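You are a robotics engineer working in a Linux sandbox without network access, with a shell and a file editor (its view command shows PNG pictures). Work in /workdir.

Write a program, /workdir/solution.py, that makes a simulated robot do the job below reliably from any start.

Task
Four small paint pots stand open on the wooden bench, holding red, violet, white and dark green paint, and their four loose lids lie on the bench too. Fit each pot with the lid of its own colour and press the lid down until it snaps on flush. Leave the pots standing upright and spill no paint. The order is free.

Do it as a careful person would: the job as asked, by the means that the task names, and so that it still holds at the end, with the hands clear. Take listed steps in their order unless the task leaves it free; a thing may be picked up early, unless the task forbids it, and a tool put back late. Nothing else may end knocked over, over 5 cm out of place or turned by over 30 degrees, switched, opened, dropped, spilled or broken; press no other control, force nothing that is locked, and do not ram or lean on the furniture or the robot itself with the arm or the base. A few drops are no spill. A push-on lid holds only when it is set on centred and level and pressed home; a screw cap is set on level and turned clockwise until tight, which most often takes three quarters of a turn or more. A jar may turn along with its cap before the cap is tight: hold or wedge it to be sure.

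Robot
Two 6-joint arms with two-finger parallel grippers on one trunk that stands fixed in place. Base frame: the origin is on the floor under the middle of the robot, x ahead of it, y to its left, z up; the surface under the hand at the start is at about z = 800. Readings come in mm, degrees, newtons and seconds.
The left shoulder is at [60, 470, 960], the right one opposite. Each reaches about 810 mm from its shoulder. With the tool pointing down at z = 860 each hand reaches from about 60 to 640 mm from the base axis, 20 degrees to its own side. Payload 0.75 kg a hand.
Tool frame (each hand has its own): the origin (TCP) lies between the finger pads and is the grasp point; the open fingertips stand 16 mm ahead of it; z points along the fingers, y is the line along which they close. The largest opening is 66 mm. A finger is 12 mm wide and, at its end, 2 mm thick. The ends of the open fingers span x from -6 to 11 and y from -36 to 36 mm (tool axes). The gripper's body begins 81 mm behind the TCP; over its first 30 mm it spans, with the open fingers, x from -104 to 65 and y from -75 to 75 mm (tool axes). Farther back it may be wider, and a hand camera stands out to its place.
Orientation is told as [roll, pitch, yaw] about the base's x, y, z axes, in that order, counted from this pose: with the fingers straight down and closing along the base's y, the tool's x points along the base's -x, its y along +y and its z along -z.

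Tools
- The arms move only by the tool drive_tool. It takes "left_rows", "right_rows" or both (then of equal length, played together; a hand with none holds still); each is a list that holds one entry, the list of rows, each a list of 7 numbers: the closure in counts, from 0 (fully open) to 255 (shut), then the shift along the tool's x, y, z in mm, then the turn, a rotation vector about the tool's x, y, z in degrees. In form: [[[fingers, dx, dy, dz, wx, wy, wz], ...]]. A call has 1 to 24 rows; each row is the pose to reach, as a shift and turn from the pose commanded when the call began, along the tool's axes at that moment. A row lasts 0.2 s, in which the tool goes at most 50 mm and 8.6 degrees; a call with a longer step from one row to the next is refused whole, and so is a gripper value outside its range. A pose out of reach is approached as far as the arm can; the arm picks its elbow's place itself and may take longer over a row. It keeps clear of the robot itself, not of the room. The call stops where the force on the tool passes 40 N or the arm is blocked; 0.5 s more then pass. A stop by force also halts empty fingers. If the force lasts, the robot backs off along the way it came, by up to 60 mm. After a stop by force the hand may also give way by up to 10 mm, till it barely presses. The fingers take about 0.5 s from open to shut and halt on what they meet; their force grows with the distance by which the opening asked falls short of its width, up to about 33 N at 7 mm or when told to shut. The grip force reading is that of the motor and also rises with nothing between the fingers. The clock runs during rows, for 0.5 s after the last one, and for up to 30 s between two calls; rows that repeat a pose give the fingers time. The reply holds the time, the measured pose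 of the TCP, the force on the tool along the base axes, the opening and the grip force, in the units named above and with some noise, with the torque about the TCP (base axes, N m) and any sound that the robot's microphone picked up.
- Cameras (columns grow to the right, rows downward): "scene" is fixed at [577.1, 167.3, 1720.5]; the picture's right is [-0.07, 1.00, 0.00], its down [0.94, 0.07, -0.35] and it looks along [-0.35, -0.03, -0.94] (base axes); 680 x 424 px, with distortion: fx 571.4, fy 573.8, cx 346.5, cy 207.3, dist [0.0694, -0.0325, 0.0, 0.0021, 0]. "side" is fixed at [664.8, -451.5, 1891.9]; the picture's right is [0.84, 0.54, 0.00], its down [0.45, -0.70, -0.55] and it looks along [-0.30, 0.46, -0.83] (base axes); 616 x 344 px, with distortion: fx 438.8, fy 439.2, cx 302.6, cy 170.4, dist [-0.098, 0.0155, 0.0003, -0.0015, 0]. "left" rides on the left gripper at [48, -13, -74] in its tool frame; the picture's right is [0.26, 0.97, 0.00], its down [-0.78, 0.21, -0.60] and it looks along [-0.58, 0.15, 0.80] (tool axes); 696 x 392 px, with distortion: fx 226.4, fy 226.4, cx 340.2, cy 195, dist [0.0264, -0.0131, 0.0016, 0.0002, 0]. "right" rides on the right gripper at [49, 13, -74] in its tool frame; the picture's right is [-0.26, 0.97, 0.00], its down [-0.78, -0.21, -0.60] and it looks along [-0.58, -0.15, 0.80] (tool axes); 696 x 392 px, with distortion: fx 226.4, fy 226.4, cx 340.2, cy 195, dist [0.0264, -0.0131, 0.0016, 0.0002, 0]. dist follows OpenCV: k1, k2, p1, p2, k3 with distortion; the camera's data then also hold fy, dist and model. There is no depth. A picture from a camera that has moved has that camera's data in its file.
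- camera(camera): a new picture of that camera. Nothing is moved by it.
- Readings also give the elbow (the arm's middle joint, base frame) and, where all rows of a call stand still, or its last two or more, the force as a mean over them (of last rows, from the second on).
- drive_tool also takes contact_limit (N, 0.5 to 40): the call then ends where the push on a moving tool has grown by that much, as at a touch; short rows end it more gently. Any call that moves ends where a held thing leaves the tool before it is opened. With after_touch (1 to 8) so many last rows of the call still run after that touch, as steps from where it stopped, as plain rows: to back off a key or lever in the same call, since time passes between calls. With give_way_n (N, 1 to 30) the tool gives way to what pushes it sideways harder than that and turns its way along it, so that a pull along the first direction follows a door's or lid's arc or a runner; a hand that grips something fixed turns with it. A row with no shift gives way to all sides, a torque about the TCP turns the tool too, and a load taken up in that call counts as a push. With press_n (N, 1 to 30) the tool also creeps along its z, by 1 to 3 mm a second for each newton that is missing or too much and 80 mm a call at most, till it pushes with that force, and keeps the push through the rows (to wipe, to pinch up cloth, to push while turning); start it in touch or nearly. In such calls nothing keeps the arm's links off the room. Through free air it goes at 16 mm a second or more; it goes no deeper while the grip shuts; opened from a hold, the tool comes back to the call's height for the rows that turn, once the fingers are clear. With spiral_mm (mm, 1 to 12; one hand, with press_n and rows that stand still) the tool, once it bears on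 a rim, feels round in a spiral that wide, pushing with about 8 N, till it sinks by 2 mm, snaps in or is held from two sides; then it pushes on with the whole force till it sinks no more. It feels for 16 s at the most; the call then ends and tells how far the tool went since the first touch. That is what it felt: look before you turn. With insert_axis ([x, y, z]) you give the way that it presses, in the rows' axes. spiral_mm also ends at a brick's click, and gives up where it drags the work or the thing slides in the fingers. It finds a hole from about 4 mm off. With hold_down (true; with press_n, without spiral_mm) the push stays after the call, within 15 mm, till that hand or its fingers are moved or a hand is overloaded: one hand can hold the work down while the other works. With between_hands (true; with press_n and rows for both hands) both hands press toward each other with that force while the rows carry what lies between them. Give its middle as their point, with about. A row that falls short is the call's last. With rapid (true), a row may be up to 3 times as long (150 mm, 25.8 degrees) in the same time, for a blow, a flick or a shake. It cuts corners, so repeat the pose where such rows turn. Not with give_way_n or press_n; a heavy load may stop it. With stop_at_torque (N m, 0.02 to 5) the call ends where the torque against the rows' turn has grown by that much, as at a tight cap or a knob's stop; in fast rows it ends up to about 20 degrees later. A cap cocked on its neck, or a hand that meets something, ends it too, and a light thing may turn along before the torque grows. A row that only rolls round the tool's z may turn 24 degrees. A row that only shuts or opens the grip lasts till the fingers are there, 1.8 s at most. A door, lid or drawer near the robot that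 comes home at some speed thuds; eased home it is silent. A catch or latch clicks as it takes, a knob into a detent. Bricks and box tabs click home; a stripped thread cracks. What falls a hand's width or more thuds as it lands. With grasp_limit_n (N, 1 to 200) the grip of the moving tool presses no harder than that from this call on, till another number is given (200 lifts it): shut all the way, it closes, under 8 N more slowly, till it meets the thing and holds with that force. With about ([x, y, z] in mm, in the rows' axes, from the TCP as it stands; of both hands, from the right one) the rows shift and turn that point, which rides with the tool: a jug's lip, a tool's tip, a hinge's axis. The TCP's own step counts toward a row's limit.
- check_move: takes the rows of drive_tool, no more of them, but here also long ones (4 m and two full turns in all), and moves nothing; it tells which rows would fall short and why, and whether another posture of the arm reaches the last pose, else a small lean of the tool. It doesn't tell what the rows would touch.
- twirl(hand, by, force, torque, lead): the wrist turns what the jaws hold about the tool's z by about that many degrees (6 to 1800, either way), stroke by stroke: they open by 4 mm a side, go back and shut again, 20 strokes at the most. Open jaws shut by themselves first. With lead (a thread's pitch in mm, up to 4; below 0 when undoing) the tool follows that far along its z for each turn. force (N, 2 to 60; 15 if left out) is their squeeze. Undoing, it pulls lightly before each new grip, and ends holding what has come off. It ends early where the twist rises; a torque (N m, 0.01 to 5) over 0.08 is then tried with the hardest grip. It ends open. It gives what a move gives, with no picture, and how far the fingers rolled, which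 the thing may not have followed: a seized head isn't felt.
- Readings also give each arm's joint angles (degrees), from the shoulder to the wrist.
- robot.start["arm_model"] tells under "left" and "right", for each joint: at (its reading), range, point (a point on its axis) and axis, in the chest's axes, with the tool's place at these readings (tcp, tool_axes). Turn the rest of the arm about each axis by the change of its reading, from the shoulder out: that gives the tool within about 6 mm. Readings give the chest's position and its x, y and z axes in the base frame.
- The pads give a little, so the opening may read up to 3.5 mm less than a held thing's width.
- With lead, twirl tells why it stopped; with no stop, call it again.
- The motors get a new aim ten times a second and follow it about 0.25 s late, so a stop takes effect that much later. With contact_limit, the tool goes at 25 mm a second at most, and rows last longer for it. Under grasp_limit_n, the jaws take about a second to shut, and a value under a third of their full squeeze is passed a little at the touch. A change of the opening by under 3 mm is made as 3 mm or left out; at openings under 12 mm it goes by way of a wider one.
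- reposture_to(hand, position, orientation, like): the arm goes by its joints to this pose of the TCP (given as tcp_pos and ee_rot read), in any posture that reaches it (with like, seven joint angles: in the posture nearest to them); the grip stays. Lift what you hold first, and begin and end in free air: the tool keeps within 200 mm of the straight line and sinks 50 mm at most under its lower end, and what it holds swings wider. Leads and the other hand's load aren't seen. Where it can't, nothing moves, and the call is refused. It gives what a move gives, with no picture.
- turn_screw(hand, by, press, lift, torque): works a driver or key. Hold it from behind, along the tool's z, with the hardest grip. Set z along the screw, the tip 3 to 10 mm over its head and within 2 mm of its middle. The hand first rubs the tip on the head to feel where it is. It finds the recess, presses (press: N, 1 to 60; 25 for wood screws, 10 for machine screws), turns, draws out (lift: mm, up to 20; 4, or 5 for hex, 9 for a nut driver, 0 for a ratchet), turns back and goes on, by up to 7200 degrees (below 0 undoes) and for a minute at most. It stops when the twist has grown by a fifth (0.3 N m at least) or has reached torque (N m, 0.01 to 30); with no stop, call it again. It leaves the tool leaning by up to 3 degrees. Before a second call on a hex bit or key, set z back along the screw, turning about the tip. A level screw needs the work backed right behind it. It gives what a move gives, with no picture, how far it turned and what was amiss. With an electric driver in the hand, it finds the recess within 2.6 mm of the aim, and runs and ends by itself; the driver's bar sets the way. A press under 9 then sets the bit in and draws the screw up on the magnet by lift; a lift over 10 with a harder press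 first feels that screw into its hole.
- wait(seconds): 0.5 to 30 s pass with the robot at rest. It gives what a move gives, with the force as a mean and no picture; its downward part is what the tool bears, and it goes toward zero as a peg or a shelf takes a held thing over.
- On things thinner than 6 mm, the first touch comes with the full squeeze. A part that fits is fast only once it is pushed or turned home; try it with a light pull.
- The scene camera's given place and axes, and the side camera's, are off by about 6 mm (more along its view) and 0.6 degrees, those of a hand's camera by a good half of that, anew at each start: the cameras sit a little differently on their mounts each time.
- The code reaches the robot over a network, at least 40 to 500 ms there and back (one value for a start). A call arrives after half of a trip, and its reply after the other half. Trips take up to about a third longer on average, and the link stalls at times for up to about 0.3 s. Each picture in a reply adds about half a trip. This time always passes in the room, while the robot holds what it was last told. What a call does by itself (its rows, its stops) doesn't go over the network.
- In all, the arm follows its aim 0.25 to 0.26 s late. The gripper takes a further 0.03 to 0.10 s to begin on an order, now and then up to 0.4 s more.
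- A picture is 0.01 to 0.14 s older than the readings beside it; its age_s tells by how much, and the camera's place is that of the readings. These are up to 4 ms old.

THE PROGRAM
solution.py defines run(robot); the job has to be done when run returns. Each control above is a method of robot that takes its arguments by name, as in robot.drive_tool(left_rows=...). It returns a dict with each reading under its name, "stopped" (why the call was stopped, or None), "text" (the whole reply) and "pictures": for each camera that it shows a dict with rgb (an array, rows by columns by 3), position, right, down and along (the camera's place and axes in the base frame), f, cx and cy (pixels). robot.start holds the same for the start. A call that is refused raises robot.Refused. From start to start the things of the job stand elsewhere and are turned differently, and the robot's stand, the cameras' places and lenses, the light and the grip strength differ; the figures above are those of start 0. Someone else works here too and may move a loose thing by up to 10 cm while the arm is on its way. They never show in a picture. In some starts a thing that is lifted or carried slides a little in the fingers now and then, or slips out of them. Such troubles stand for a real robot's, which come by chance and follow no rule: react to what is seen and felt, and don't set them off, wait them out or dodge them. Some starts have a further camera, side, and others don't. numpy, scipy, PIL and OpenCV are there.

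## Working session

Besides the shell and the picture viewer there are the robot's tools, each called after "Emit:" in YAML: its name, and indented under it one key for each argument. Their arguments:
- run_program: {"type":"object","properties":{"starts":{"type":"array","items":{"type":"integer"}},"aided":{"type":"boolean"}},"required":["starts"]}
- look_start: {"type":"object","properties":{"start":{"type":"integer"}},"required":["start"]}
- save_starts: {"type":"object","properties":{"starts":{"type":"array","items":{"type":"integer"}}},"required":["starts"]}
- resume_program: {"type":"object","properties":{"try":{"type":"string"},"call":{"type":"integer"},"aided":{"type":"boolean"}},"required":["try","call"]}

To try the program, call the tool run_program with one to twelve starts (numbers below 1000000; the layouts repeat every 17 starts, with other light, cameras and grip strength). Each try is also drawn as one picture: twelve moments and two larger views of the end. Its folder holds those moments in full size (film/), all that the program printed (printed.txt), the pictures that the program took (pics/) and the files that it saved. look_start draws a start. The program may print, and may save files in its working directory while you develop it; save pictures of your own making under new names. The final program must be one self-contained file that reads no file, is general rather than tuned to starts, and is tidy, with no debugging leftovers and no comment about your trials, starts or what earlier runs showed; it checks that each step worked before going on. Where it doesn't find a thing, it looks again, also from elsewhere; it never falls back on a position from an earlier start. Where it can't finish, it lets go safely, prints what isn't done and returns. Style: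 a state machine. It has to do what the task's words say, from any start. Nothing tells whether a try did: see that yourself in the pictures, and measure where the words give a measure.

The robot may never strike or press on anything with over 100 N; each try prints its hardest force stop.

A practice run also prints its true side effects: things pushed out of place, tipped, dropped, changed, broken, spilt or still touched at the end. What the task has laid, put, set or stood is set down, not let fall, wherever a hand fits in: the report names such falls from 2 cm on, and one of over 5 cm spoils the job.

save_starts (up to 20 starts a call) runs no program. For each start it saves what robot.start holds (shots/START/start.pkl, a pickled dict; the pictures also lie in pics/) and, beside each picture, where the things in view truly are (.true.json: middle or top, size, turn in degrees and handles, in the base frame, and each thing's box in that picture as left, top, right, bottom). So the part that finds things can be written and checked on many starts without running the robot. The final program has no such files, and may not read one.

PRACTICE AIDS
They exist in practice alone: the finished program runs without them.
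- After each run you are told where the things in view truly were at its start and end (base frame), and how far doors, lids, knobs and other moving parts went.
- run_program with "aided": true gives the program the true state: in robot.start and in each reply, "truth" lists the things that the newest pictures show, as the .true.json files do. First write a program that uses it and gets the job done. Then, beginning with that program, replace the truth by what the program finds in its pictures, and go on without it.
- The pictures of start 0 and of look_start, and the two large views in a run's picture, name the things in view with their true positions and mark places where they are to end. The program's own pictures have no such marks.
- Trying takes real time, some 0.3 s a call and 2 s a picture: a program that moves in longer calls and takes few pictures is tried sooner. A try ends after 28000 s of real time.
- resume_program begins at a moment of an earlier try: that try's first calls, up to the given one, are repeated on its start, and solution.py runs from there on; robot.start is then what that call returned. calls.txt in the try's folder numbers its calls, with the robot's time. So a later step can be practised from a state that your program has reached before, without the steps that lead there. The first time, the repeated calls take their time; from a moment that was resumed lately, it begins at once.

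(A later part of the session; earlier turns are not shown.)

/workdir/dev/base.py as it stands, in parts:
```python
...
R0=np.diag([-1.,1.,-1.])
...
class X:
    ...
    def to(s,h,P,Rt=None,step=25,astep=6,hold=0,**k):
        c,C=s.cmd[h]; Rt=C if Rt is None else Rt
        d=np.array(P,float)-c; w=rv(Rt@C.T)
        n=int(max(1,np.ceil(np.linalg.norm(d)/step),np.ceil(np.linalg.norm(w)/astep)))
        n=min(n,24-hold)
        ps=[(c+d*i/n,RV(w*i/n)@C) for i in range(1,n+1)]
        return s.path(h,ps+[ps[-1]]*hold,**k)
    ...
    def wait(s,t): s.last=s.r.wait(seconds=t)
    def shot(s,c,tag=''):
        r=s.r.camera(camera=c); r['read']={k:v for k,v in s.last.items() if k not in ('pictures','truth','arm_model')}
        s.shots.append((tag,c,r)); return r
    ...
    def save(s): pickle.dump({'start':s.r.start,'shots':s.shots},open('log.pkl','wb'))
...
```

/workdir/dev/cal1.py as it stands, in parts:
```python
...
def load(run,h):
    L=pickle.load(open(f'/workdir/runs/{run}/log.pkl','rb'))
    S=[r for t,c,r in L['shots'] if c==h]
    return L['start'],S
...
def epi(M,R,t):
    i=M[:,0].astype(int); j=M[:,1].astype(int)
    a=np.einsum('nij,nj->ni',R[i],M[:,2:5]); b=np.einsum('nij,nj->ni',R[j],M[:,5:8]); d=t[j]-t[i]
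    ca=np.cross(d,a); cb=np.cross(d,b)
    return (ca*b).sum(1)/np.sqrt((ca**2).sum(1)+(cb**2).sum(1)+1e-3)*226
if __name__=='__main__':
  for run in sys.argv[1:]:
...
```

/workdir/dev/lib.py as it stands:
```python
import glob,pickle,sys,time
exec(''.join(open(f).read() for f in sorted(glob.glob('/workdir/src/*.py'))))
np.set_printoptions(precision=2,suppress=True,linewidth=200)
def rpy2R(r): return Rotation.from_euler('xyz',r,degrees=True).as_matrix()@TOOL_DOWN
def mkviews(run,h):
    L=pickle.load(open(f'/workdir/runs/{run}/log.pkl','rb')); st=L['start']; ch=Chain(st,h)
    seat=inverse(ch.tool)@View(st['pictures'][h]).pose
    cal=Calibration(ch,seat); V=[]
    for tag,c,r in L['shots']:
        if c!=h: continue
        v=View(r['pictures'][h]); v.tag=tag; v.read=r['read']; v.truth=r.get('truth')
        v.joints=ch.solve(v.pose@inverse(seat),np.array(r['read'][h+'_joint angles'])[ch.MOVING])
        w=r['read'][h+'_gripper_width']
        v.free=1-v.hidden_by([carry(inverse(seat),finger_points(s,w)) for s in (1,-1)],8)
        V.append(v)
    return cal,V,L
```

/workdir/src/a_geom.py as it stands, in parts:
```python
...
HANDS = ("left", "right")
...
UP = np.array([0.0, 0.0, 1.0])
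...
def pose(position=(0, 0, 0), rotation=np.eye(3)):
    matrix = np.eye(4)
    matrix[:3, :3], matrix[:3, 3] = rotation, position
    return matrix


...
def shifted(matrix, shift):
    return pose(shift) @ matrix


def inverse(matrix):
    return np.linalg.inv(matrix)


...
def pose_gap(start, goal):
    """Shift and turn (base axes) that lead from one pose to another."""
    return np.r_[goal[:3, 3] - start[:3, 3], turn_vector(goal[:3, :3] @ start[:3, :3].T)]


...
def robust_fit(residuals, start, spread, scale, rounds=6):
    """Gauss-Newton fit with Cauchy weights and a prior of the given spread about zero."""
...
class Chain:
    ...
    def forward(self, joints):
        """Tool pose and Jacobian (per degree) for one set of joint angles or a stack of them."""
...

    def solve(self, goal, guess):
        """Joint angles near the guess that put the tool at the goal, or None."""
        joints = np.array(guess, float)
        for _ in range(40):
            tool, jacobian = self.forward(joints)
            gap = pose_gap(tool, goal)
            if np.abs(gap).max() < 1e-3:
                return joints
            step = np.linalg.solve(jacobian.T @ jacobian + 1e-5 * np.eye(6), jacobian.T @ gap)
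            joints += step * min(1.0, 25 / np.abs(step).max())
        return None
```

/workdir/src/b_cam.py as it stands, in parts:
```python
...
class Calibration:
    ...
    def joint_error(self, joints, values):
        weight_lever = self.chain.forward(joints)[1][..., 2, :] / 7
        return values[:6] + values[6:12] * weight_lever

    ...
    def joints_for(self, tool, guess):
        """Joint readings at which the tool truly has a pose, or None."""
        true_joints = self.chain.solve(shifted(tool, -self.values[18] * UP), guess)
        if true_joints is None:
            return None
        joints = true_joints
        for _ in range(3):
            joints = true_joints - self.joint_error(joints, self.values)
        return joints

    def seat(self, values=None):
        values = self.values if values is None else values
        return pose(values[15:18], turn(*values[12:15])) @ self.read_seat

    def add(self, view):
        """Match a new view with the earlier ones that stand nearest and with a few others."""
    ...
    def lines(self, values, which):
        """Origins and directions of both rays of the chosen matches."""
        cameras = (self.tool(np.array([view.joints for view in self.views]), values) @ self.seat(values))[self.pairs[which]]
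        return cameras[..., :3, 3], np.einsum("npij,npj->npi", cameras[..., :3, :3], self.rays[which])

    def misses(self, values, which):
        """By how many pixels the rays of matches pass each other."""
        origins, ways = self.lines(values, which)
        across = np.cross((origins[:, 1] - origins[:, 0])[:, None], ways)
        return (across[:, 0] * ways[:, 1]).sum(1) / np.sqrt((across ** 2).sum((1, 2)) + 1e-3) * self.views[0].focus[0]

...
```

View /tmp/m1.png

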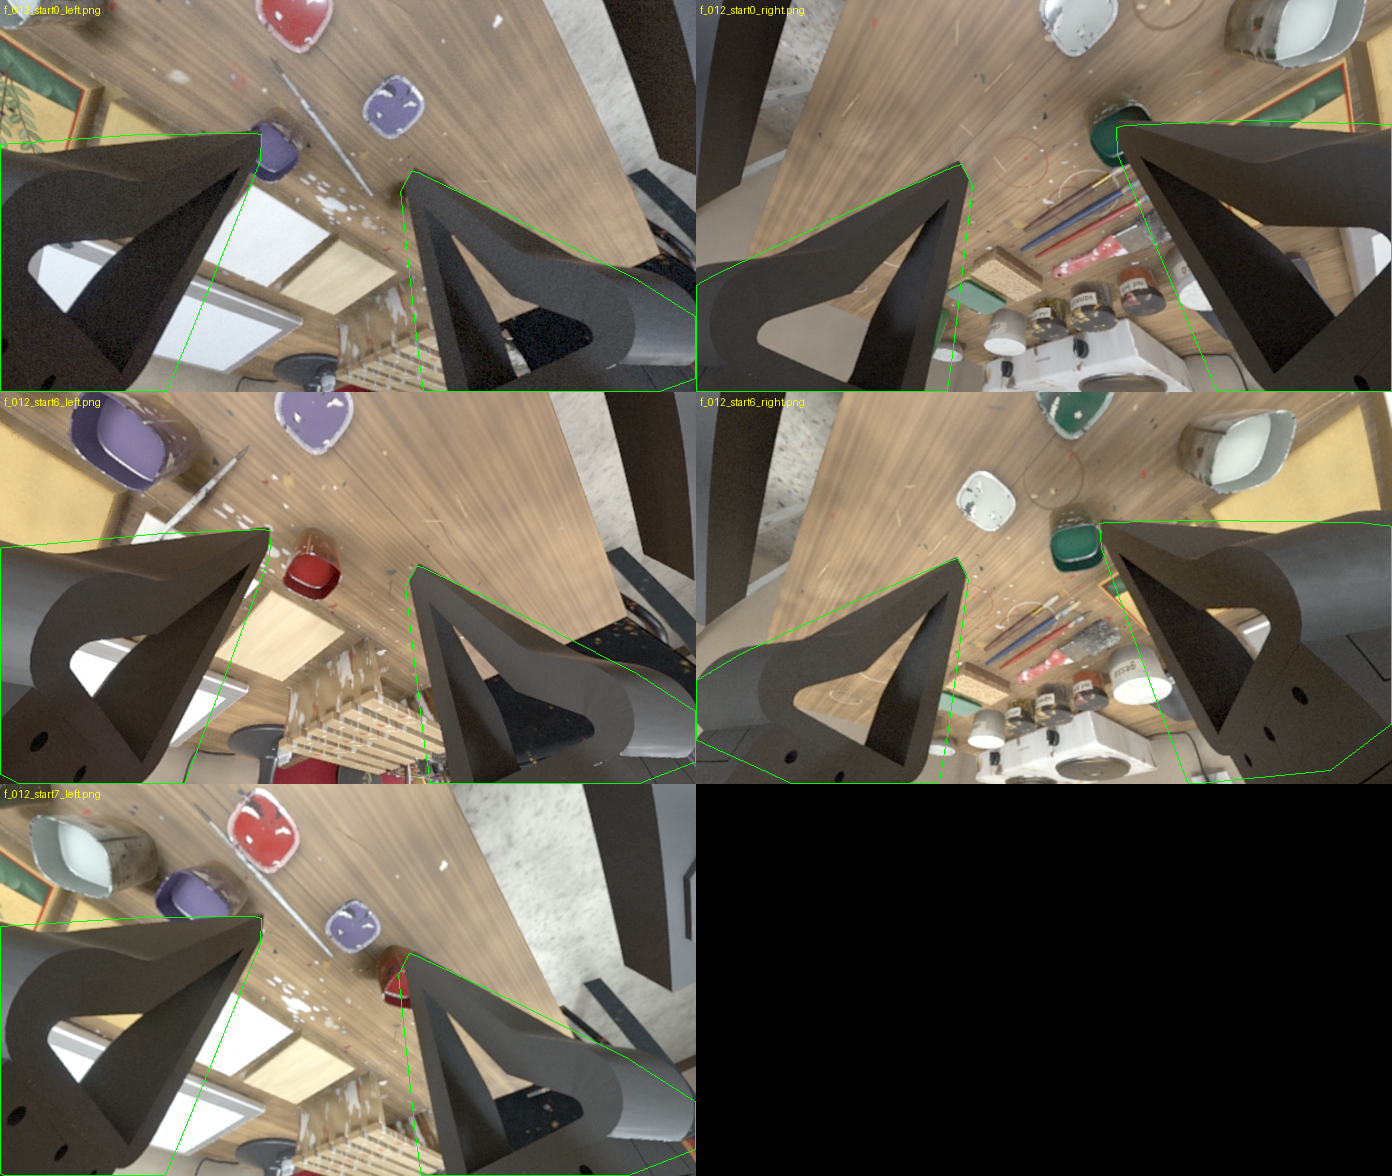

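```bash
cd /workdir; python3 - <<'EOF'
s=open('src/a_geom.py').read()
a=s.index('    def solve(self, goal, guess):')
s=s[:a]+'''    def approach(self, goal, guess):
        """Joint angles near the guess that bring the tool nearest to the goal, and by how much it misses."""
        joints = np.array(guess, float)
        for _ in range(30):
            tool, jacobian = self.forward(joints)
            gap = pose_gap(tool, goal)
            miss = np.abs(gap).max()
            if miss < 1e-3:
                break
            step = np.linalg.solve(jacobian.T @ jacobian + min(1e-2, 1e-2 * miss) * np.eye(6), jacobian.T @ gap)
            joints += step * min(1.0, 25 / np.abs(step).max())
        return joints, miss
'''
open('src/a_geom.py','w').write(s)
s=open('src/b_cam.py').read()
s=s.replace('''        true_joints = self.chain.solve(shifted(tool, -self.values[18] * UP), guess)
        if true_joints is None:
''','''        true_joints, miss = self.chain.approach(shifted(tool, -self.values[18] * UP), guess)
        if miss > 0.01:
''')
open('src/b_cam.py','w').write(s)
s=open('dev/lib.py').read()
s=s.replace("v.joints=ch.solve(v.pose@inverse(seat),np.array(r['read'][h+'_joint angles'])[ch.MOVING])","v.joints,v.miss=ch.approach(v.pose@inverse(seat),np.array(r['read'][h+'_joint angles'])[ch.MOVING])")
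open('dev/lib.py','w').write(s)
EOF
cat > dev/t2.py <<'EOF'
from lib import *
ims=[]
for run in sys.argv[1:]:
  for h in HANDS:
    cal,V,L=mkviews(run,h); t=time.time()
    print(np.array([v.joints-np.array(v.read[h+'_joint angles'])[cal.chain.MOVING] for v in V]).std(0),max(v.miss for v in V))
    for k,v in enumerate(V[:8]): cal.add(v)
    ev=np.arange(len(cal.pairs))
    for sc in (4,2,1,.4,.3):
        m=ev[abs(cal.misses(cal.values,ev))<6*sc]
        cal.values=robust_fit(lambda v:cal.misses(v,m),cal.values,cal.SPREAD,sc,3)
    print(run,h,cal.values)
    o,w=cal.lines(cal.values,m); n=np.cross(w[:,0],w[:,1]); s=(np.cross(o[:,1]-o[:,0],w[:,1])*n).sum(1)/(n*n).sum(1); P=o[:,0]+w[:,0]*s[:,None]
    ok=(np.linalg.norm(n,axis=1)>.12)&(abs(P[:,2]-800)<30)&(abs(cal.misses(cal.values,m))<.6); P=P[ok]
    im=np.zeros((240,1000,3),np.uint8); cv2.line(im,(0,120),(1000,120),(0,0,255))
    for p in P:
        cv2.circle(im,(int(p[0]-250),int(120-(p[2]-800)*4)),1,(255,255,255),-1); cv2.circle(im,(int(750+(p[1]-(220 if h=='left' else -130))*.6),int(120-(p[2]-800)*4)),1,(0,255,255),-1)
    ims.append(im)
cv2.imwrite('/tmp/c.png',np.vstack(ims))
EOF
cd dev; python3 t2.py 012_start0 012_start6 012_start7
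```

```text
[0.06 0.06 0.08 0.04 0.04 0.06] 0.0007259582559928115
012_start0 left [ 0.   -0.72  0.66  1.38 -0.27 -3.96  0.   -0.2   0.16  0.36  0.45  0.   -0.12 -0.03  0.07 -0.07  2.05  0.64  0.  ]
[0.05 0.07 0.15 0.04 0.11 0.07] 0.0008932455944345084
012_start0 right [-0.   -0.13 -0.54 -0.09  2.18 -0.7   0.   -0.08  0.08  0.49 -0.52  0.    0.17 -0.32 -0.01 -3.63 -2.37  2.32 -0.  ]
[0.03 0.03 0.06 0.03 0.05 0.04] 0.0009751969538115202
012_start6 left [ 0.   -0.16 -0.24 -0.18  0.11 -0.62  0.   -0.02  0.05  0.67  0.4  -0.   -0.08 -0.    0.01  1.55 -1.66 -0.75  0.  ]
[0.04 0.11 0.18 0.04 0.08 0.05] 0.0009988032004054088
012_start6 right [-0.   -0.13 -0.06 -2.36 -0.6   3.12  0.    0.07  0.09  0.56  0.4  -0.   -0.1   0.04  0.06  0.11  3.29 -5.65  0.  ]
[0.04 0.04 0.05 0.03 0.05 0.06] 0.000980105405346876
012_start7 left [-0.   -0.38 -0.29  0.89  0.62  2.08  0.   -0.11  0.28  0.65  0.3   0.   -0.11 -0.01 -0.04  0.4   1.53 -1.85  0.  ]
[0.04 0.15 0.34 0.03 0.19 0.05] 0.005597282081251955
012_start7 right [ 0.   -0.05 -0.57 -3.28  0.27  0.06  0.   -0.11 -0.19  0.01 -0.04  0.   -0.06 -0.18  0.   -4.51 -1.74  3.74  0.  ]
```

View /tmp/c.png

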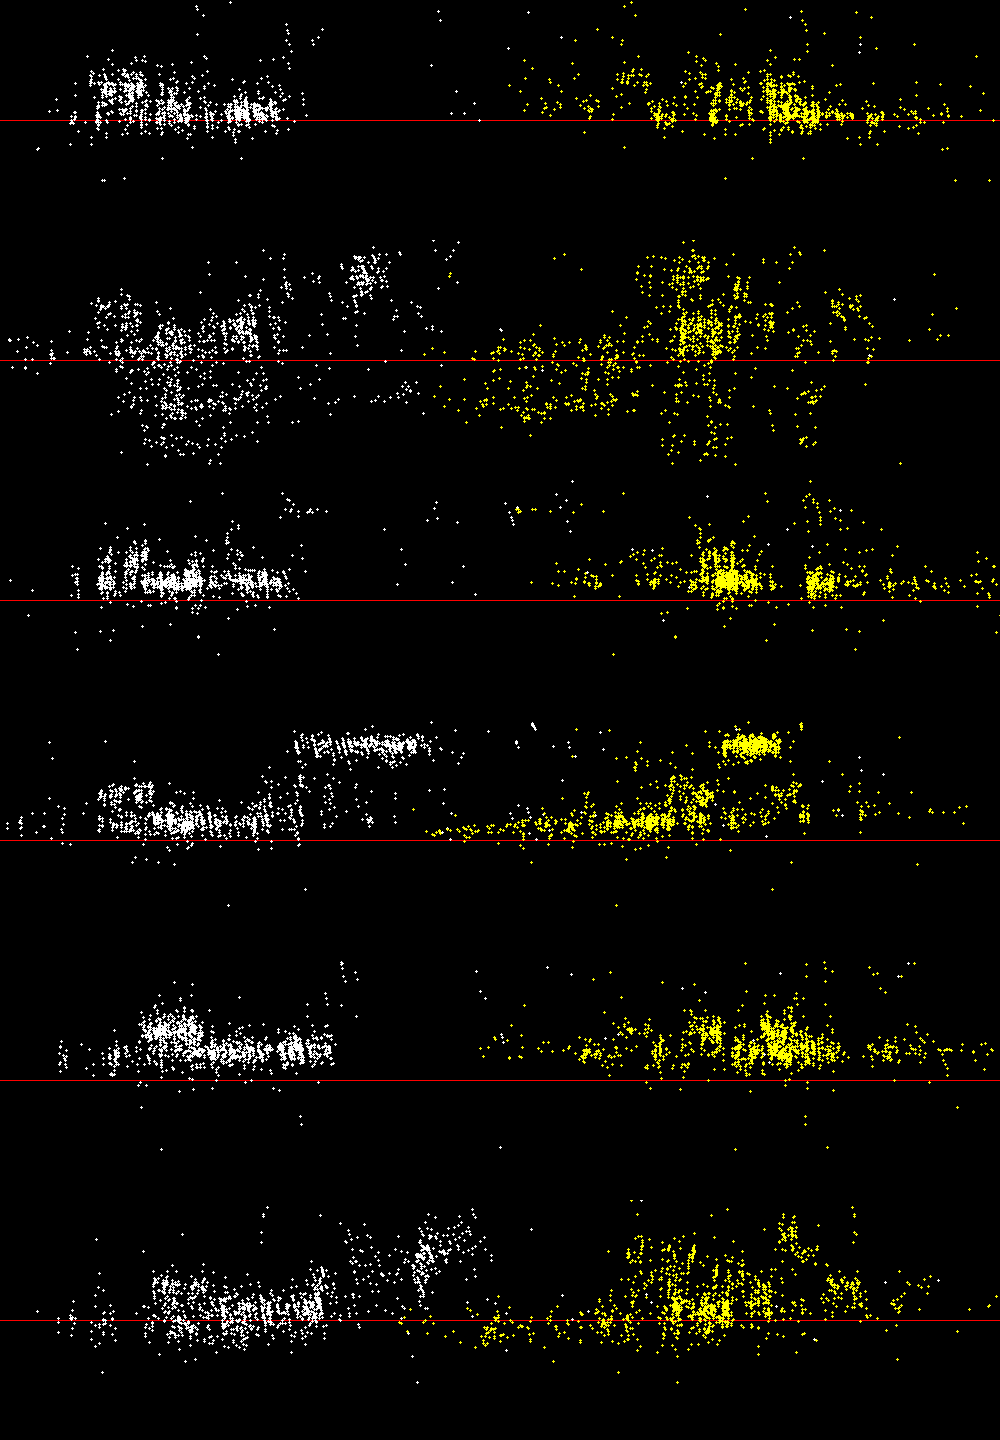

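```bash
cd /workdir; cat > dev/ba.py <<'EOF'
from lib import *
import scipy.sparse as sp
from scipy.sparse.csgraph import connected_components
def tracks(cal,V):
    # all-pairs matches gated by the current model
    off=np.cumsum([0]+[len(v.spots) for v in V]); E=[]
    for i,v in enumerate(V):
        for j,o in enumerate(V[:i]):
            D=v.looks@o.looks.T; b=D.argmax(1); s2,s1=np.sqrt(np.maximum(2-2*np.partition(D,-2,1)[:,-2:],1e-9)).T
            g=np.flatnonzero((D.argmax(0)[b]==np.arange(len(b)))&(s1<.72*s2)&(np.linalg.norm(v.spots-o.spots[b],axis=1)>.01))
            a=v.spots[g]@v.pose[:3,:3].T; c=o.spots[b[g]]@o.pose[:3,:3].T; d=o.pose[:3,3]-v.pose[:3,3]
            ca=np.cross(d,a); cb=np.cross(d,c); e=(ca*c).sum(1)/np.sqrt((ca**2).sum(1)+(cb**2).sum(1)+1e-3)*226
            g=g[abs(e)<1.5]; E+=list(zip(off[i]+g,off[j]+b[g]))
    E=np.array(E); n,lab=connected_components(sp.coo_matrix((np.ones(len(E)),E.T),(off[-1],)*2),directed=False)
    vi=np.repeat(np.arange(len(V)),np.diff(off)); rays=np.vstack([v.spots for v in V])
    cnt=np.bincount(lab); uniq=np.bincount(np.unique(lab*100+vi)//100,minlength=n)
    ok=((cnt>=3)&(cnt==uniq))[lab]
    return np.unique(lab[ok],return_inverse=True)[1],vi[ok],rays[ok]
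def triang(T,ti,vi,rays,w=None):
    d=np.einsum('nij,nj->ni',T[vi,:3,:3],rays); A=np.eye(3)-d[:,:,None]*d[:,None]
    if w is not None: A=A*w[:,None,None]
    H=np.zeros((ti.max()+1,3,3)); g=np.zeros((ti.max()+1,3)); np.add.at(H,ti,A); np.add.at(g,ti,np.einsum('nij,nj->ni',A,T[vi,:3,3]))
    return np.linalg.solve(H+1e-9*np.eye(3),g[...,None])[...,0],H
def res(T,P,ti,vi,rays):
    q=np.einsum('nji,nj->ni',T[vi,:3,:3],P[ti]-T[vi,:3,3]); return (q[:,:2]/q[:,2:]-rays[:,:2]/rays[:,2:])*226.4
def ba(f,x,sig,ti,vi,rays,scales=(2,1,.5,.3,.3,.3,.3)):
    P,H=triang(f(x),ti,vi,rays); ev=np.linalg.eigvalsh(H); good=(ev[:,0]/ev[:,2]>4e-4)
    r=res(f(x),P,ti,vi,rays); bad=np.zeros(len(P)); np.maximum.at(bad,ti,abs(r).max(1)); good&=bad<6
    k=good[ti]; P=P[good]; ti=np.unique(ti[k],return_inverse=True)[1]; vi=vi[k]; rays=rays[k]; n=len(P)
    for sc in scales:
        T=f(x); r=res(T,P,ti,vi,rays); w=1/(sc*sc+(r*r).sum(1))
        Jp=np.stack([(res(T,P+e,ti,vi,rays)-r)/1e-3 for e in np.eye(3)*1e-3],-1)
        Jx=np.stack([(res(f(x+e),P,ti,vi,rays)-r)/1e-4 for e in np.eye(len(x))*1e-4],-1)
        Hp=np.zeros((n,3,3)); np.add.at(Hp,ti,np.einsum('n,nki,nkj->nij',w,Jp,Jp)); Hp+=1e-6*np.eye(3)
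        W=np.zeros((n,3,len(x))); np.add.at(W,ti,np.einsum('n,nki,nkj->nij',w,Jp,Jx))
        gp=np.zeros((n,3)); np.add.at(gp,ti,np.einsum('n,nki,nk->ni',w,Jp,r))
        J2=Jx.reshape(-1,len(x)); w2=np.repeat(w,2); Hi=np.linalg.inv(Hp); Y=Hi@W
        S=J2.T@(J2*w2[:,None])-W.reshape(-1,len(x)).T@Y.reshape(-1,len(x))+np.diag(sig**-2.); g=J2.T@(w2*r.ravel())-np.einsum('nij,ni->j',Y,gp)+x/sig**2
        dx=-np.linalg.solve(S,g); x=x+dx; P=P-np.einsum('nij,nj->ni',Hi,gp)-Y@dx
    r=res(f(x),P,ti,vi,rays)
    return x,P,np.linalg.norm(r,axis=1),np.sqrt(np.diag(np.linalg.inv(S)))
if __name__=='__main__':
  for run in sys.argv[1:]:
    for h in HANDS:
      cal,V,L=mkviews(run,h)
      for v in V: cal.add(v)
      ev=np.arange(len(cal.pairs))
      for sc in (4,2,1,.4):
        m=ev[abs(cal.misses(cal.values,ev))<6*sc]; cal.values=robust_fit(lambda v:cal.misses(v,m),cal.values,cal.SPREAD,sc,3)
      for v in V: v.pose=cal.tool(v.joints)@cal.seat()
      ti,vi,rays=tracks(cal,V); Q=np.array([v.joints for v in V])
      pickle.dump((ti,vi,rays,Q,cal.values,[v.read for v in V]),open(f'/tmp/T_{run}_{h}.pkl','wb'))
      x,P,r,sd=ba(lambda x:cal.tool(Q,x)@cal.seat(x),cal.values,cal.SPREAD,ti,vi,rays)
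      print(run,h,len(P),len(r),'model',np.percentile(r,[25,50,75]),x)
      lev=cal.chain.forward(Q)[1][:,2]/7
      f=lambda y:cal.chain.forward(Q+cal.joint_error(Q,y[:19])+y[19:].reshape(-1,6))[0]@cal.seat(y[:19])
      y,P,r,sd=ba(f,np.r_[x,np.zeros(Q.size)],np.r_[cal.SPREAD,np.full(Q.size,.15)],ti,vi,rays)
      print('    free',np.percentile(r,[25,50,75]),y[:19],'rms',y[19:].reshape(-1,6).std(0),'sd',np.median(sd[19:].reshape(-1,6),0))
      pickle.dump((Q,cal.joint_error(Q,y[:19])+y[19:].reshape(-1,6),lev,y),open(f'/tmp/F_{run}_{h}.pkl','wb'))
EOF
cd dev; time python3 ba.py 011_start0 012_start0 011_start2 012_start6
```

```text
011_start0 left 939 5009 model [0.13 0.26 0.58] [ 0.   -0.    0.26  1.35 -0.18 -3.95  0.   -0.06  0.09  0.28  0.39  0.   -0.29 -0.13  0.07 -0.11  1.64  0.75  0.  ]
    free [0.11 0.22 0.53] [ 0.    0.05  0.07  1.31 -0.11 -4.01  0.   -0.06  0.03  0.07  0.14 -0.   -0.25 -0.06  0.07 -0.24  1.72  1.09  0.  ] rms [0.03 0.04 0.04 0.02 0.04 0.03] sd [0.05 0.06 0.08 0.05 0.07 0.06]
011_start0 right 1352 7888 model [0.14 0.27 0.54] [ 0.    1.6  -0.22 -0.07  2.09 -0.91  0.    0.46  0.16  0.24 -0.11  0.   -0.05 -0.26 -0.02 -4.33 -2.09  2.2  -0.  ]
    free [0.09 0.18 0.37] [ 0.    0.61 -0.93 -0.02  1.94 -0.92  0.    0.12 -0.07  0.19  0.27 -0.   -0.03  0.02 -0.02 -4.61 -3.94  1.27  0.  ] rms [0.05 0.05 0.11 0.04 0.08 0.07] sd [0.04 0.06 0.08 0.05 0.07 0.05]
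012_start0 left 1028 4875 model [0.12 0.25 0.55] [-0.    0.14  0.2   1.32 -0.24 -3.95  0.   -0.05  0.03  0.23  0.42 -0.   -0.18  0.01  0.07 -0.48  1.84  0.94  0.  ]
    free [0.1  0.2  0.48] [ 0.   -0.05  0.16  1.43 -0.16 -4.02  0.   -0.05  0.07  0.04  0.03 -0.   -0.22 -0.03  0.07 -0.4   1.39  1.52  0.  ] rms [0.03 0.03 0.03 0.03 0.03 0.03] sd [0.05 0.06 0.08 0.06 0.07 0.06]
012_start0 right 1448 6841 model [0.12 0.25 0.55] [-0.    0.55  0.3   0.01  2.01 -1.01  0.    0.11  0.2   0.11 -0.15 -0.   -0.   -0.22 -0.02 -4.37 -2.05  3.11  0.  ]
    free [0.1  0.19 0.42] [-0.    0.2  -2.06 -0.24  2.76 -1.04  0.    0.27 -0.47  1.41  0.3  -0.   -0.13  0.04 -0.02 -5.1  -3.14  2.67  0.  ] rms [0.09 0.17 0.29 0.12 0.14 0.16] sd [0.05 0.06 0.07 0.06 0.07 0.06]
011_start2 left 865 4546 model [0.12 0.24 0.53] [-0.    0.43 -0.22  1.8  -1.26 -0.89  0.   -0.03 -0.15  0.42  0.9   0.   -0.1   0.3   0.02  2.13 -4.64 -6.    0.  ]
    free [0.09 0.2  0.49] [ 0.    0.42 -0.28  1.81 -1.11 -0.98  0.   -0.06  0.04  0.09  0.1   0.   -0.16  0.18  0.02  2.15 -4.66 -4.65  0.  ] rms [0.03 0.02 0.03 0.02 0.03 0.03] sd [0.05 0.06 0.08 0.05 0.07 0.06]
011_start2 right 1057 6127 model [0.12 0.26 0.54] [ 0.    0.33  0.2  -0.37  0.09 -3.85  0.    0.03  0.21 -0.07 -0.2   0.    0.24  0.07 -0.07 -5.75 -3.12  4.82  0.  ]
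    free [0.11 0.22 0.51] [ 0.    0.32 -0.1  -0.5   0.07 -3.89  0.    0.07  0.1   0.04  0.02 -0.    0.15  0.08 -0.07 -5.17 -3.52  3.73  0.  ] rms [0.04 0.02 0.02 0.03 0.03 0.03] sd [0.05 0.06 0.08 0.05 0.07 0.06]
012_start6 left 1068 4916 model [0.11 0.23 0.52] [-0.   -0.05 -0.02 -0.14  0.04 -0.6   0.   -0.14  0.17  0.48  0.22 -0.   -0.07 -0.02  0.01  1.54 -1.6  -0.16  0.  ]
    free [0.09 0.19 0.46] [-0.   -0.09 -0.18 -0.17  0.06 -0.69  0.   -0.16  0.03  0.12  0.07 -0.   -0.07  0.01  0.01  1.39 -1.52  0.45  0.  ] rms [0.02 0.02 0.03 0.02 0.04 0.02] sd [0.04 0.06 0.07 0.06 0.06 0.06]
012_start6 right 1391 6544 model [0.11 0.22 0.5 ] [-0.    0.12 -0.17 -2.35 -0.59  3.1   0.   -0.03  0.03 -0.02  0.01 -0.   -0.15  0.08  0.06  0.05  3.11 -3.88  0.  ]
    free [0.1  0.2  0.46] [ 0.   -0.21  0.13 -2.37 -0.57  3.1   0.   -0.11  0.11  0.12 -0.02 -0.   -0.14  0.07  0.06  0.1   3.11 -4.23  0.  ] rms [0.03 0.02 0.03 0.03 0.03 0.03] sd [0.05 0.06 0.07 0.06 0.07 0.06]
real	1m9.043s
user	1m53.808s
sys	0m1.804s
```

```bash
cd /workdir; cat > dev/ba2.py <<'EOF'
from ba import *
for run,h in (('012_start0','right'),('011_start0','right')):
    Q,E,lev,y=pickle.load(open(f'/tmp/F_{run}_{h}.pkl','rb')); cal,V,L=mkviews(run,h)
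    for v,q,d in zip(V,Q,y[19:].reshape(-1,6)): print(v.tag.ljust(15),np.round(q),d,v.read[h+'_contact_force'],[r for t,c,r in L['shots'] if r['read'] is v.read][0]['pictures'][h]['age_s'])
    ti,vi,rays,Q,x0,RD=pickle.load(open(f'/tmp/T_{run}_{h}.pkl','rb')); Qc=Q-Q.mean(0)
    for name,n,g in (('gear',6,lambda z:Qc*z/57),('sin1',12,lambda z:np.sin(np.radians(Q))*z[:6]+np.cos(np.radians(Q))*z[6:]),('sin2',12,lambda z:np.sin(np.radians(2*Q))*z[:6]+np.cos(np.radians(2*Q))*z[6:])):
        f=lambda y:cal.chain.forward(Q+cal.joint_error(Q,y[:19])+g(y[19:]))[0]@cal.seat(y[:19])
        y,P,r,sd=ba(f,np.r_[x0,np.zeros(n)],np.r_[cal.SPREAD,np.ones(n)],ti,vi,rays)
        print(name,np.percentile(r,[25,50,75]),y)
EOF
cd dev; python3 ba2.py
```

```text
cal             [47. 22. 62.  0. 97. 46.] [ 0.05  0.27 -0.32 -0.04  0.03  0.01] [-12.8, -14.2, -10.4] 0.048
cal             [ 46.  51.  14.   0. 115.  46.] [-0.12  0.13  0.21  0.24  0.17 -0.07] [-8.2, -6.3, -1.1] 0.042
cal             [48. 39. 45.  0. 98.  3.] [ 0.03  0.08 -0.21  0.03 -0.05  0.02] [20.8, 23.7, 6.2] 0.04
cal             [45. 24. 74.  0. 84. 74.] [ 0.07  0.17 -0.16 -0.04  0.06  0.09] [15.6, 16.3, 3.0] 0.052
cal             [ 46.  12.  93. -15.  63.  52.] [ 0.06 -0.05  0.32  0.14 -0.3   0.03] [12.9, 13.4, 0.9] 0.028
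cal             [34. 13. 88. 14. 70. 31.] [ 0.12 -0.05  0.11  0.06 -0.14  0.34] [-8.5, -4.8, -1.0] 0.041
cal             [ 48.  32.  58. -11.  98.  38.] [ 0.03  0.23 -0.35  0.02  0.08 -0.21] [-14.6, -16.2, -6.4] 0.043
cal             [44. 27. 73.  7. 89. 43.] [ 0.06 -0.04 -0.02 -0.04  0.02  0.16] [15.9, 15.1, 1.4] 0.04
white pot       [ 47.  42.  52.  11.  55. -20.] [-0.07  0.05 -0.25  0.01  0.11  0.08] [-17.2, -18.5, -3.6] 0.023
white pot       [ 52.  37.  66.   9.  47. -16.] [-0.12 -0.27  0.29 -0.03 -0.06 -0.05] [16.2, 19.1, -1.6] 0.024
white pot       [ 42.  42.  54.  15.  54. -27.] [-0.01  0.02 -0.21  0.06  0.06  0.22] [-19.8, -14.4, -2.2] 0.038
white pot       [ 44.  25.  88.  17.  39. -31.] [-0.09 -0.31  0.39  0.11 -0.13  0.04] [15.2, 13.5, -2.2] 0.031
white pot       [ 46.  36.  67.  13.  47. -24.] [-0.05 -0.14  0.08 -0.01 -0.02  0.1 ] [-12.7, -13.3, -2.0] 0.056
white lid       [ 62.  17.  97. -35.  55.  81.] [-0.1  -0.14  0.47 -0.13 -0.22 -0.08] [1.2, 0.1, 5.9] 0.034
white lid       [ 62.  21. 101. -39.  48.  87.] [-0.16 -0.28  0.54 -0.07 -0.16 -0.21] [0.3, 2.4, 6.0] 0.055
dark green pot  [42. 34. 61. -6. 78. 47.] [ 0.13  0.19 -0.36  0.08  0.16  0.05] [-17.5, -14.5, -4.5] 0.033
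dark green pot  [46. 40. 51. -7. 82. 51.] [ 0.07  0.24 -0.55 -0.    0.26 -0.08] [-14.2, -16.9, -3.4] 0.023
dark green pot  [39. 26. 80. -6. 69. 45.] [ 0.16 -0.07  0.11  0.19 -0.08  0.1 ] [15.8, 13.2, -0.5] 0.036
dark green pot  [50. 23. 86. -8. 67. 57.] [ 0.04 -0.16  0.27 -0.08 -0.12  0.08] [12.6, 13.8, -1.8] 0.053
dark green pot  [44. 30. 72. -7. 72. 50.] [ 0.09 -0.   -0.08  0.06  0.06  0.03] [-13.4, -13.3, -3.0] 0.041
dark green lid  [ 66.  41.  54. -21.  76.  69.] [-0.05  0.12 -0.21 -0.32  0.12 -0.33] [0.6, 3.1, 5.5] 0.024
dark green lid  [ 66.  43.  60. -22.  68.  72.] [-0.13  0.01 -0.09 -0.24  0.16 -0.33] [1.8, 3.2, 5.1] 0.052
gear [0.12 0.25 0.54] [-0.    0.96  0.13  0.01  1.95 -1.01  0.    0.39 -0.11  0.03 -0.18  0.   -0.03 -0.24 -0.02 -4.5  -2.22  3.29  0.   -0.14  0.09 -0.1  -0.04  0.01 -0.05]
sin1 [0.13 0.26 0.59] [ 0.    1.64  1.11 -0.63  2.9  -0.86  0.    0.16  0.59  0.62 -1.74  0.    0.04 -0.19 -0.02 -4.69 -2.86  4.71  0.   -0.09 -0.15 -0.59 -0.46 -1.02 -0.11 -0.08 -0.82 -0.46  0.6  -0.6  -0.05]
sin2 [0.13 0.27 0.61] [ 0.    1.13  0.28 -0.06  2.17 -0.96  0.    0.    0.65  1.12 -2.09 -0.    0.1  -0.16 -0.02 -4.6  -2.64  5.16  0.    0.07 -0.09 -0.37 -0.33 -0.43 -0.03 -0.11 -0.37 -0.09  0.05  0.13  0.02]
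                [47. 21. 62.  0. 96. 47.] [-0.05  0.05  0.05 -0.04 -0.09 -0.04] [-13.0, -13.9, -9.2] 0.046
                [ 42.  34.  40.   0. 105.  42.] [ 0.05  0.1  -0.18  0.    0.06  0.05] [-12.1, -10.4, -5.2] 0.027
                [ 46.  48.  25.   0. 107.  46.] [-0.02 -0.11  0.14 -0.02  0.02 -0.02] [-17.6, -19.7, -8.7] 0.043
                [50. 39. 46.  0. 97. 20.] [-0.01 -0.02 -0.07  0.03  0.09  0.04] [18.6, 22.9, 4.6] 0.026
                [45. 27. 69.  0. 85. 75.] [-0.11  0.1  -0.12 -0.04  0.05 -0.14] [14.4, 16.0, 2.0] 0.046
                [ 46.  15.  90. -15.  63.  51.] [-0.05  0.04  0.18 -0.03 -0.2   0.01] [13.4, 13.0, 0.8] 0.055
                [35. 16. 85. 13. 71. 31.] [ 0.14 -0.06  0.14  0.11 -0.12  0.16] [-12.2, -7.7, -3.8] 0.048
                [ 48.  36.  53. -11. 100.  37.] [-0.05 -0.01 -0.01 -0.    0.01 -0.09] [-15.3, -18.0, -6.3] 0.054
                [44. 30. 69.  7. 90. 43.] [ 0.02 -0.02  0.02  0.04 -0.01  0.02] [15.9, 16.7, 1.2] 0.044
                [45. 28. 75.  0. 79. 45.] [-0.   -0.07  0.12  0.02 -0.05 -0.01] [16.2, 15.3, -1.7] 0.045
                [42. 32. 65.  0. 82. 42.] [ 0.04  0.06 -0.21  0.04  0.17  0.04] [-17.1, -13.3, -4.3] 0.04
                [45. 28. 75.  0. 79. 45.] [ 0.02 -0.01 -0.    0.02  0.02  0.01] [15.9, 15.5, -0.5] 0.035
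                [48. 32. 65.  0. 82. 48.] [-0.01 -0.   -0.09 -0.1   0.1   0.01] [-13.1, -15.5, -3.4] 0.029
                [45. 28. 75.  0. 78. 45.] [ 0.02 -0.01  0.01  0.01 -0.01  0.02] [15.0, 15.8, -0.3] 0.031
                [45. 27. 70.  0. 85. 45.] [ 0.01 -0.01  0.03  0.   -0.04  0.  ] [0.6, 0.7, -7.8] 0.026
                [45. 27. 76.  0. 77. 45.] [-0.   -0.03 -0.   -0.01  0.03  0.01] [8.2, 7.8, 2.1] 0.03
                [48. 41. 47. -6. 72. 19.] [ 0.02 -0.03 -0.06 -0.05  0.02  0.05] [-11.7, -12.9, -0.3] 0.029
                [ 36.  29.  70. -10.  81.  87.] [-0.03  0.02  0.04  0.03 -0.04 -0.13] [17.4, 13.3, -0.4] 0.047
gear [0.14 0.26 0.48] [ 0.    2.63 -1.62  0.06  1.81 -0.94  0.    1.01 -0.9   2.66 -1.4   0.   -0.01 -0.26 -0.02 -4.37 -2.05  3.52  0.   -0.41  0.88  0.83 -1.18  0.99  0.02]
sin1 [0.12 0.24 0.45] [ 0.    0.78  0.22  0.43  0.97 -1.34  0.    0.22 -0.13  0.37 -0.58  0.    0.06 -0.2  -0.02 -4.74 -1.67  2.43  0.    0.88  0.37 -0.66  0.06  0.92  0.29  1.59  0.25 -0.88 -0.39 -0.52  0.26]
sin2 [0.12 0.23 0.45] [ 0.    1.06 -0.64  0.18  1.71 -1.05  0.    0.24 -0.21  0.5  -0.63  0.    0.05 -0.2  -0.02 -4.65 -1.6   2.59  0.    0.52  0.12 -0.33  0.   -0.31  0.1   0.24 -0.09 -0.13 -0.14 -0.19 -0.01]
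```

```bash
cd /workdir; cat > dev/ba3.py <<'EOF'
from ba import *
import ba as B, copy
for run,h in (('012_start0','right'),('011_start0','right'),('012_start0','left'),('011_start2','right')):
    cal,V,L=mkviews(run,h)
    ti,vi,rays,Q,x0,RD=pickle.load(open(f'/tmp/T_{run}_{h}.pkl','rb')); Qc=Q-Q.mean(0)
    J=cal.chain.forward(Q)[1]; tau=np.array([j[:3].T@np.array(r[h+'_contact_force'])*57.3/1000+j[3:].T@np.array(r[h+'_moment']) for j,r in zip(J,RD)])
    if run=='012_start0' and h=='right': print(tau)
    t=np.tanh((tau-np.median(tau,0)*0)/np.median(abs(tau),0)*2); age=np.array([[r['pictures'][h]['age_s']] for t_,c,r in L['shots'] if c==h])
    def links(y):
        ch=copy.copy(cal.chain); ch.points=ch.points.copy(); d1=ch.points[2]-ch.points[1]; d2=ch.points[4]-ch.points[2]
        a=d1/np.linalg.norm(d1)*y[19]+ch.axes[1]*y[21]; b=d2/np.linalg.norm(d2)*y[20]+ch.axes[1]*y[22]; ch.points[2:]+=a; ch.points[4:]+=b; ch.tool=shifted(ch.tool,a+b)
        return ch.forward(Q+cal.joint_error(Q,y[:19]))[0]@cal.seat(y[:19])
    G=lambda g:(lambda y:cal.chain.forward(Q+cal.joint_error(Q,y[:19])+g(y[19:]))[0]@cal.seat(y[:19]))
    print(run,h)
    for name,n,f in (('none',1,G(lambda z:0)),('sign',6,G(lambda z:t*z)),('lin',6,G(lambda z:tau*z)),('links',4,links)):
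        y,P,r,sd=ba(f,np.r_[x0,np.zeros(n)],np.r_[cal.SPREAD,np.ones(n)*3],ti,vi,rays)
        print(name.ljust(6),np.percentile(r,[25,50,75]).round(3),np.log1p((r/.3)**2).mean().round(4),y)
EOF
cd dev; python3 ba3.py
```

```text
[[-0.16  2.7   5.9   0.02  3.49 -0.04]
 [ 0.85 -0.38  0.75  0.37  1.73 -0.02]
 [ 0.07 -2.04 -6.78 -0.04 -5.91  0.08]
 [ 0.27 -0.81 -5.94  0.02 -4.17 -0.05]
 [ 0.75  0.18 -4.93 -0.13 -3.3   0.09]
 [ 0.74  0.07  2.65 -0.09  1.81  0.02]
 [-0.75  2.12  5.63  0.37  3.75 -0.02]
 [-0.55 -0.5  -5.51 -0.05 -3.99 -0.02]
 [ 0.82  2.17  5.89 -0.02  4.35  0.05]
 [-1.17  0.35 -5.09  0.03 -3.85  0.05]
 [ 2.53  1.56  5.49  0.11  4.22 -0.04]
 [-1.06  0.69 -4.71  0.01 -3.   -0.07]
 [ 0.57  1.41  4.8  -0.11  3.04  0.04]
 [-0.64 -2.49 -1.82 -0.53  0.17  0.06]
 [ 0.39 -2.68 -2.28 -0.4  -0.17  0.04]
 [-0.02  2.25  6.17  0.19  4.27 -0.02]
 [-1.19  2.06  5.42 -0.05  4.22 -0.04]
 [ 0.52 -0.16 -5.27 -0.19 -3.74 -0.01]
 [-0.05  0.39 -4.63 -0.17 -3.33  0.05]
 [-0.51  1.72  5.47  0.03  3.48  0.  ]
 [ 0.5  -2.9  -2.16 -0.12 -0.44  0.04]
 [-0.03 -2.85 -2.25 -0.34 -0.51  0.  ]]
012_start0 right
none   [0.12 0.25 0.55] 1.1297 [-0.    0.55  0.3   0.01  2.01 -1.01  0.    0.11  0.2   0.11 -0.15 -0.   -0.   -0.22 -0.02 -4.37 -2.05  3.11  0.    0.  ]
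sign   [0.11 0.23 0.53] 1.0959 [-0.    0.47  0.37 -0.02  1.96 -1.01  0.    0.04  0.26  0.01 -0.33 -0.    0.01 -0.21 -0.02 -4.37 -1.98  3.56  0.   -0.    0.01 -0.04 -0.    0.05 -0.  ]
lin    [0.11 0.23 0.53] 1.0978 [-0.    0.52  0.36 -0.01  1.97 -1.    0.    0.05  0.25 -0.01 -0.29 -0.   -0.   -0.2  -0.02 -4.36 -1.97  3.51  0.   -0.01  0.   -0.01 -0.02  0.01  0.01]
links  [0.12 0.24 0.54] 1.1122 [-0.    0.47  0.34 -0.08  1.97 -1.01  0.    0.07  0.19  0.12 -0.27 -0.   -0.01 -0.17 -0.02 -4.6  -2.04  3.41  0.   -0.3  -0.11  0.25  0.73]
011_start0 right
none   [0.14 0.27 0.54] 0.9876 [ 0.    1.6  -0.22 -0.07  2.09 -0.91  0.    0.46  0.16  0.24 -0.11  0.   -0.05 -0.26 -0.02 -4.33 -2.09  2.2   0.    0.  ]
sign   [0.13 0.24 0.5 ] 0.916 [ 0.    1.49 -0.4  -0.06  2.05 -0.89  0.    0.42 -0.06  0.25 -0.08 -0.   -0.02 -0.24 -0.02 -4.42 -1.98  2.49  0.    0.01  0.03 -0.06  0.    0.06 -0.01]
lin    [0.12 0.24 0.47] 0.8794 [ 0.    1.7  -0.66 -0.06  2.02 -0.86  0.    0.44 -0.34  0.14 -0.11 -0.   -0.05 -0.23 -0.02 -4.35 -1.97  2.99  0.    0.    0.03 -0.02  0.02  0.02 -0.11]
links  [0.14 0.27 0.53] 0.9589 [ 0.    1.44 -0.08 -0.06  2.07 -0.93  0.    0.36  0.26  0.49 -0.21  0.   -0.1  -0.24 -0.02 -4.54 -2.31  1.74  0.   -0.88  0.87 -1.51  1.31]
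012_start0 left
none   [0.12 0.25 0.55] 0.9909 [-0.    0.14  0.2   1.32 -0.24 -3.95  0.   -0.05  0.03  0.23  0.42 -0.   -0.18  0.01  0.07 -0.48  1.84  0.94  0.    0.  ]
sign   [0.12 0.25 0.54] 0.9858 [-0.    0.15  0.17  1.32 -0.22 -3.96  0.   -0.04  0.04  0.32  0.51 -0.   -0.19  0.    0.07 -0.5   1.81  0.71  0.    0.    0.   -0.    0.01 -0.01  0.01]
lin    [0.12 0.25 0.54] 0.9837 [-0.    0.18  0.16  1.32 -0.24 -3.96  0.   -0.04  0.02  0.29  0.5  -0.   -0.19  0.02  0.07 -0.58  1.8   0.83  0.    0.    0.   -0.    0.04  0.    0.17]
links  [0.12 0.25 0.54] 0.9832 [-0.   -0.04  0.28  1.36 -0.25 -3.95  0.   -0.13  0.04  0.27  0.49 -0.   -0.21  0.01  0.07 -0.51  1.79  0.72  0.   -0.38  0.3   0.33  0.28]
011_start2 right
none   [0.12 0.26 0.54] 0.9908 [ 0.    0.33  0.2  -0.37  0.09 -3.85  0.    0.03  0.21 -0.07 -0.2   0.    0.24  0.07 -0.07 -5.75 -3.12  4.82  0.    0.  ]
sign   [0.12 0.25 0.54] 0.9816 [ 0.    0.37  0.08 -0.39  0.07 -3.86  0.    0.01  0.1  -0.16 -0.14 -0.    0.25  0.1  -0.07 -5.88 -3.15  4.96  0.    0.   -0.01  0.01 -0.01 -0.01  0.  ]
lin    [0.12 0.25 0.54] 0.9837 [ 0.    0.33  0.05 -0.38  0.07 -3.86  0.    0.03  0.05 -0.13 -0.13 -0.    0.24  0.09 -0.07 -5.84 -3.11  5.    0.    0.    0.   -0.   -0.01  0.    0.04]
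links  [0.12 0.26 0.54] 0.9898 [ 0.    0.23  0.27 -0.37  0.08 -3.85  0.   -0.    0.26 -0.02 -0.23 -0.    0.23  0.08 -0.07 -5.85 -3.14  4.61  0.   -0.47 -0.12 -0.37  0.23]
```

```bash
cd /workdir; cat > dev/e10.py <<'EOF'
def run(robot):
    x=X(robot)
    try:
        for h,s in (('left',1),('right',-1)):
            p,R=x.pose(h); x.to(h,[p[0],p[1],max(p[2],1080)]); x.to(h,[300,s*400,1090],R0,hold=1)
        h='right'; P=np.array([420,-130,950.])
        x.to(h,P+[0,0,60],R0,hold=1)
        for rep in range(2):
          for d in ((-40,-40,0),(40,40,0),(0,0,40),(0,0,-30),(40,-40,0),(-40,40,0)):
            x.to(h,P+d,R0,hold=1); x.to(h,P,R0,hold=2 if rep else 6); x.shot(h,f'{d} now'); x.wait(2); x.shot(h,f'{d} later')
    finally: x.save()
EOF
cat dev/base.py dev/e10.py > solution.py
```

```text
(no output)
```

Emit:
run_program:
  starts: [0]
  aided: true

```text
start 0: the program ran to its end; ended at 94 s after 65 calls; force stops 0; side effects: none; picture: runs/013_start0/film.png
truly, at the start (base frame, mm): red paint pot middle [411.0, 381.0, 830.0], turned -138.0 degrees; violet paint pot middle [467.0, 197.0, 830.0], turned 81.0 degrees; white paint pot middle [472.0, 10.0, 830.0], turned 154.0 degrees; dark green paint pot middle [460.0, -117.0, 830.0], turned -94.0 degrees; white pot lid middle [370.0, -90.0, 804.0], turned -90.0 degrees; dark green pot lid middle [370.0, 30.0, 804.0], turned -90.0 degrees; red pot lid middle [370.0, 150.0, 804.0], turned -90.0 degrees; violet pot lid middle [370.0, 270.0, 804.0], turned -90.0 degrees; agate burnisher middle [518.0, -210.0, 806.0], turned 90.0 degrees; fine brush middle [436.0, 242.0, 803.0], turned -105.0 degrees; varnish brush middle [547.0, -223.0, 806.0], turned 90.0 degrees; bole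 brush middle [575.0, -220.0, 805.0], turned 90.0 degrees; finished olive panel middle [615.0, -15.0, 809.0], turned -92.0 degrees; flat gesso brush middle [625.0, -220.0, 808.0], turned 90.0 degrees; gilded panel middle [615.0, 125.0, 809.0], turned -89.0 degrees; gesso lid middle [725.0, -140.0, 858.0], turned -90.0 degrees
truly, at the end (base frame, mm): red paint pot middle [411.0, 381.0, 830.0], turned -138.0 degrees; violet paint pot middle [467.0, 197.0, 830.0], turned 81.0 degrees; white paint pot middle [472.0, 10.0, 830.0], turned 154.0 degrees; dark green paint pot middle [460.0, -117.0, 830.0], turned -94.0 degrees; white pot lid middle [370.0, -90.0, 804.0], turned -90.0 degrees; agate burnisher middle [518.0, -210.0, 806.0], turned 90.0 degrees; varnish brush middle [547.0, -223.0, 806.0], turned 90.0 degrees; dark green pot lid middle [370.0, 30.0, 804.0], turned -90.0 degrees; bole brush middle [575.0, -220.0, 805.0], turned 90.0 degrees; flat gesso brush middle [625.0, -220.0, 808.0], turned 90.0 degrees; finished olive panel middle [615.0, -15.0, 809.0], turned -92.0 degrees; gesso lid middle [725.0, -140.0, 858.0], turned -90.0 degrees; violet pot lid middle [370.0, 270.0, 804.0], turned -90.0 degrees; red pot lid middle [370.0, 150.0, 804.0], turned -90.0 degrees; sanding block middle [570.0, -390.0, 815.0], turned 0.0 degrees; gesso tub middle [725.0, -140.0, 830.0], turned -90.0 degrees
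```

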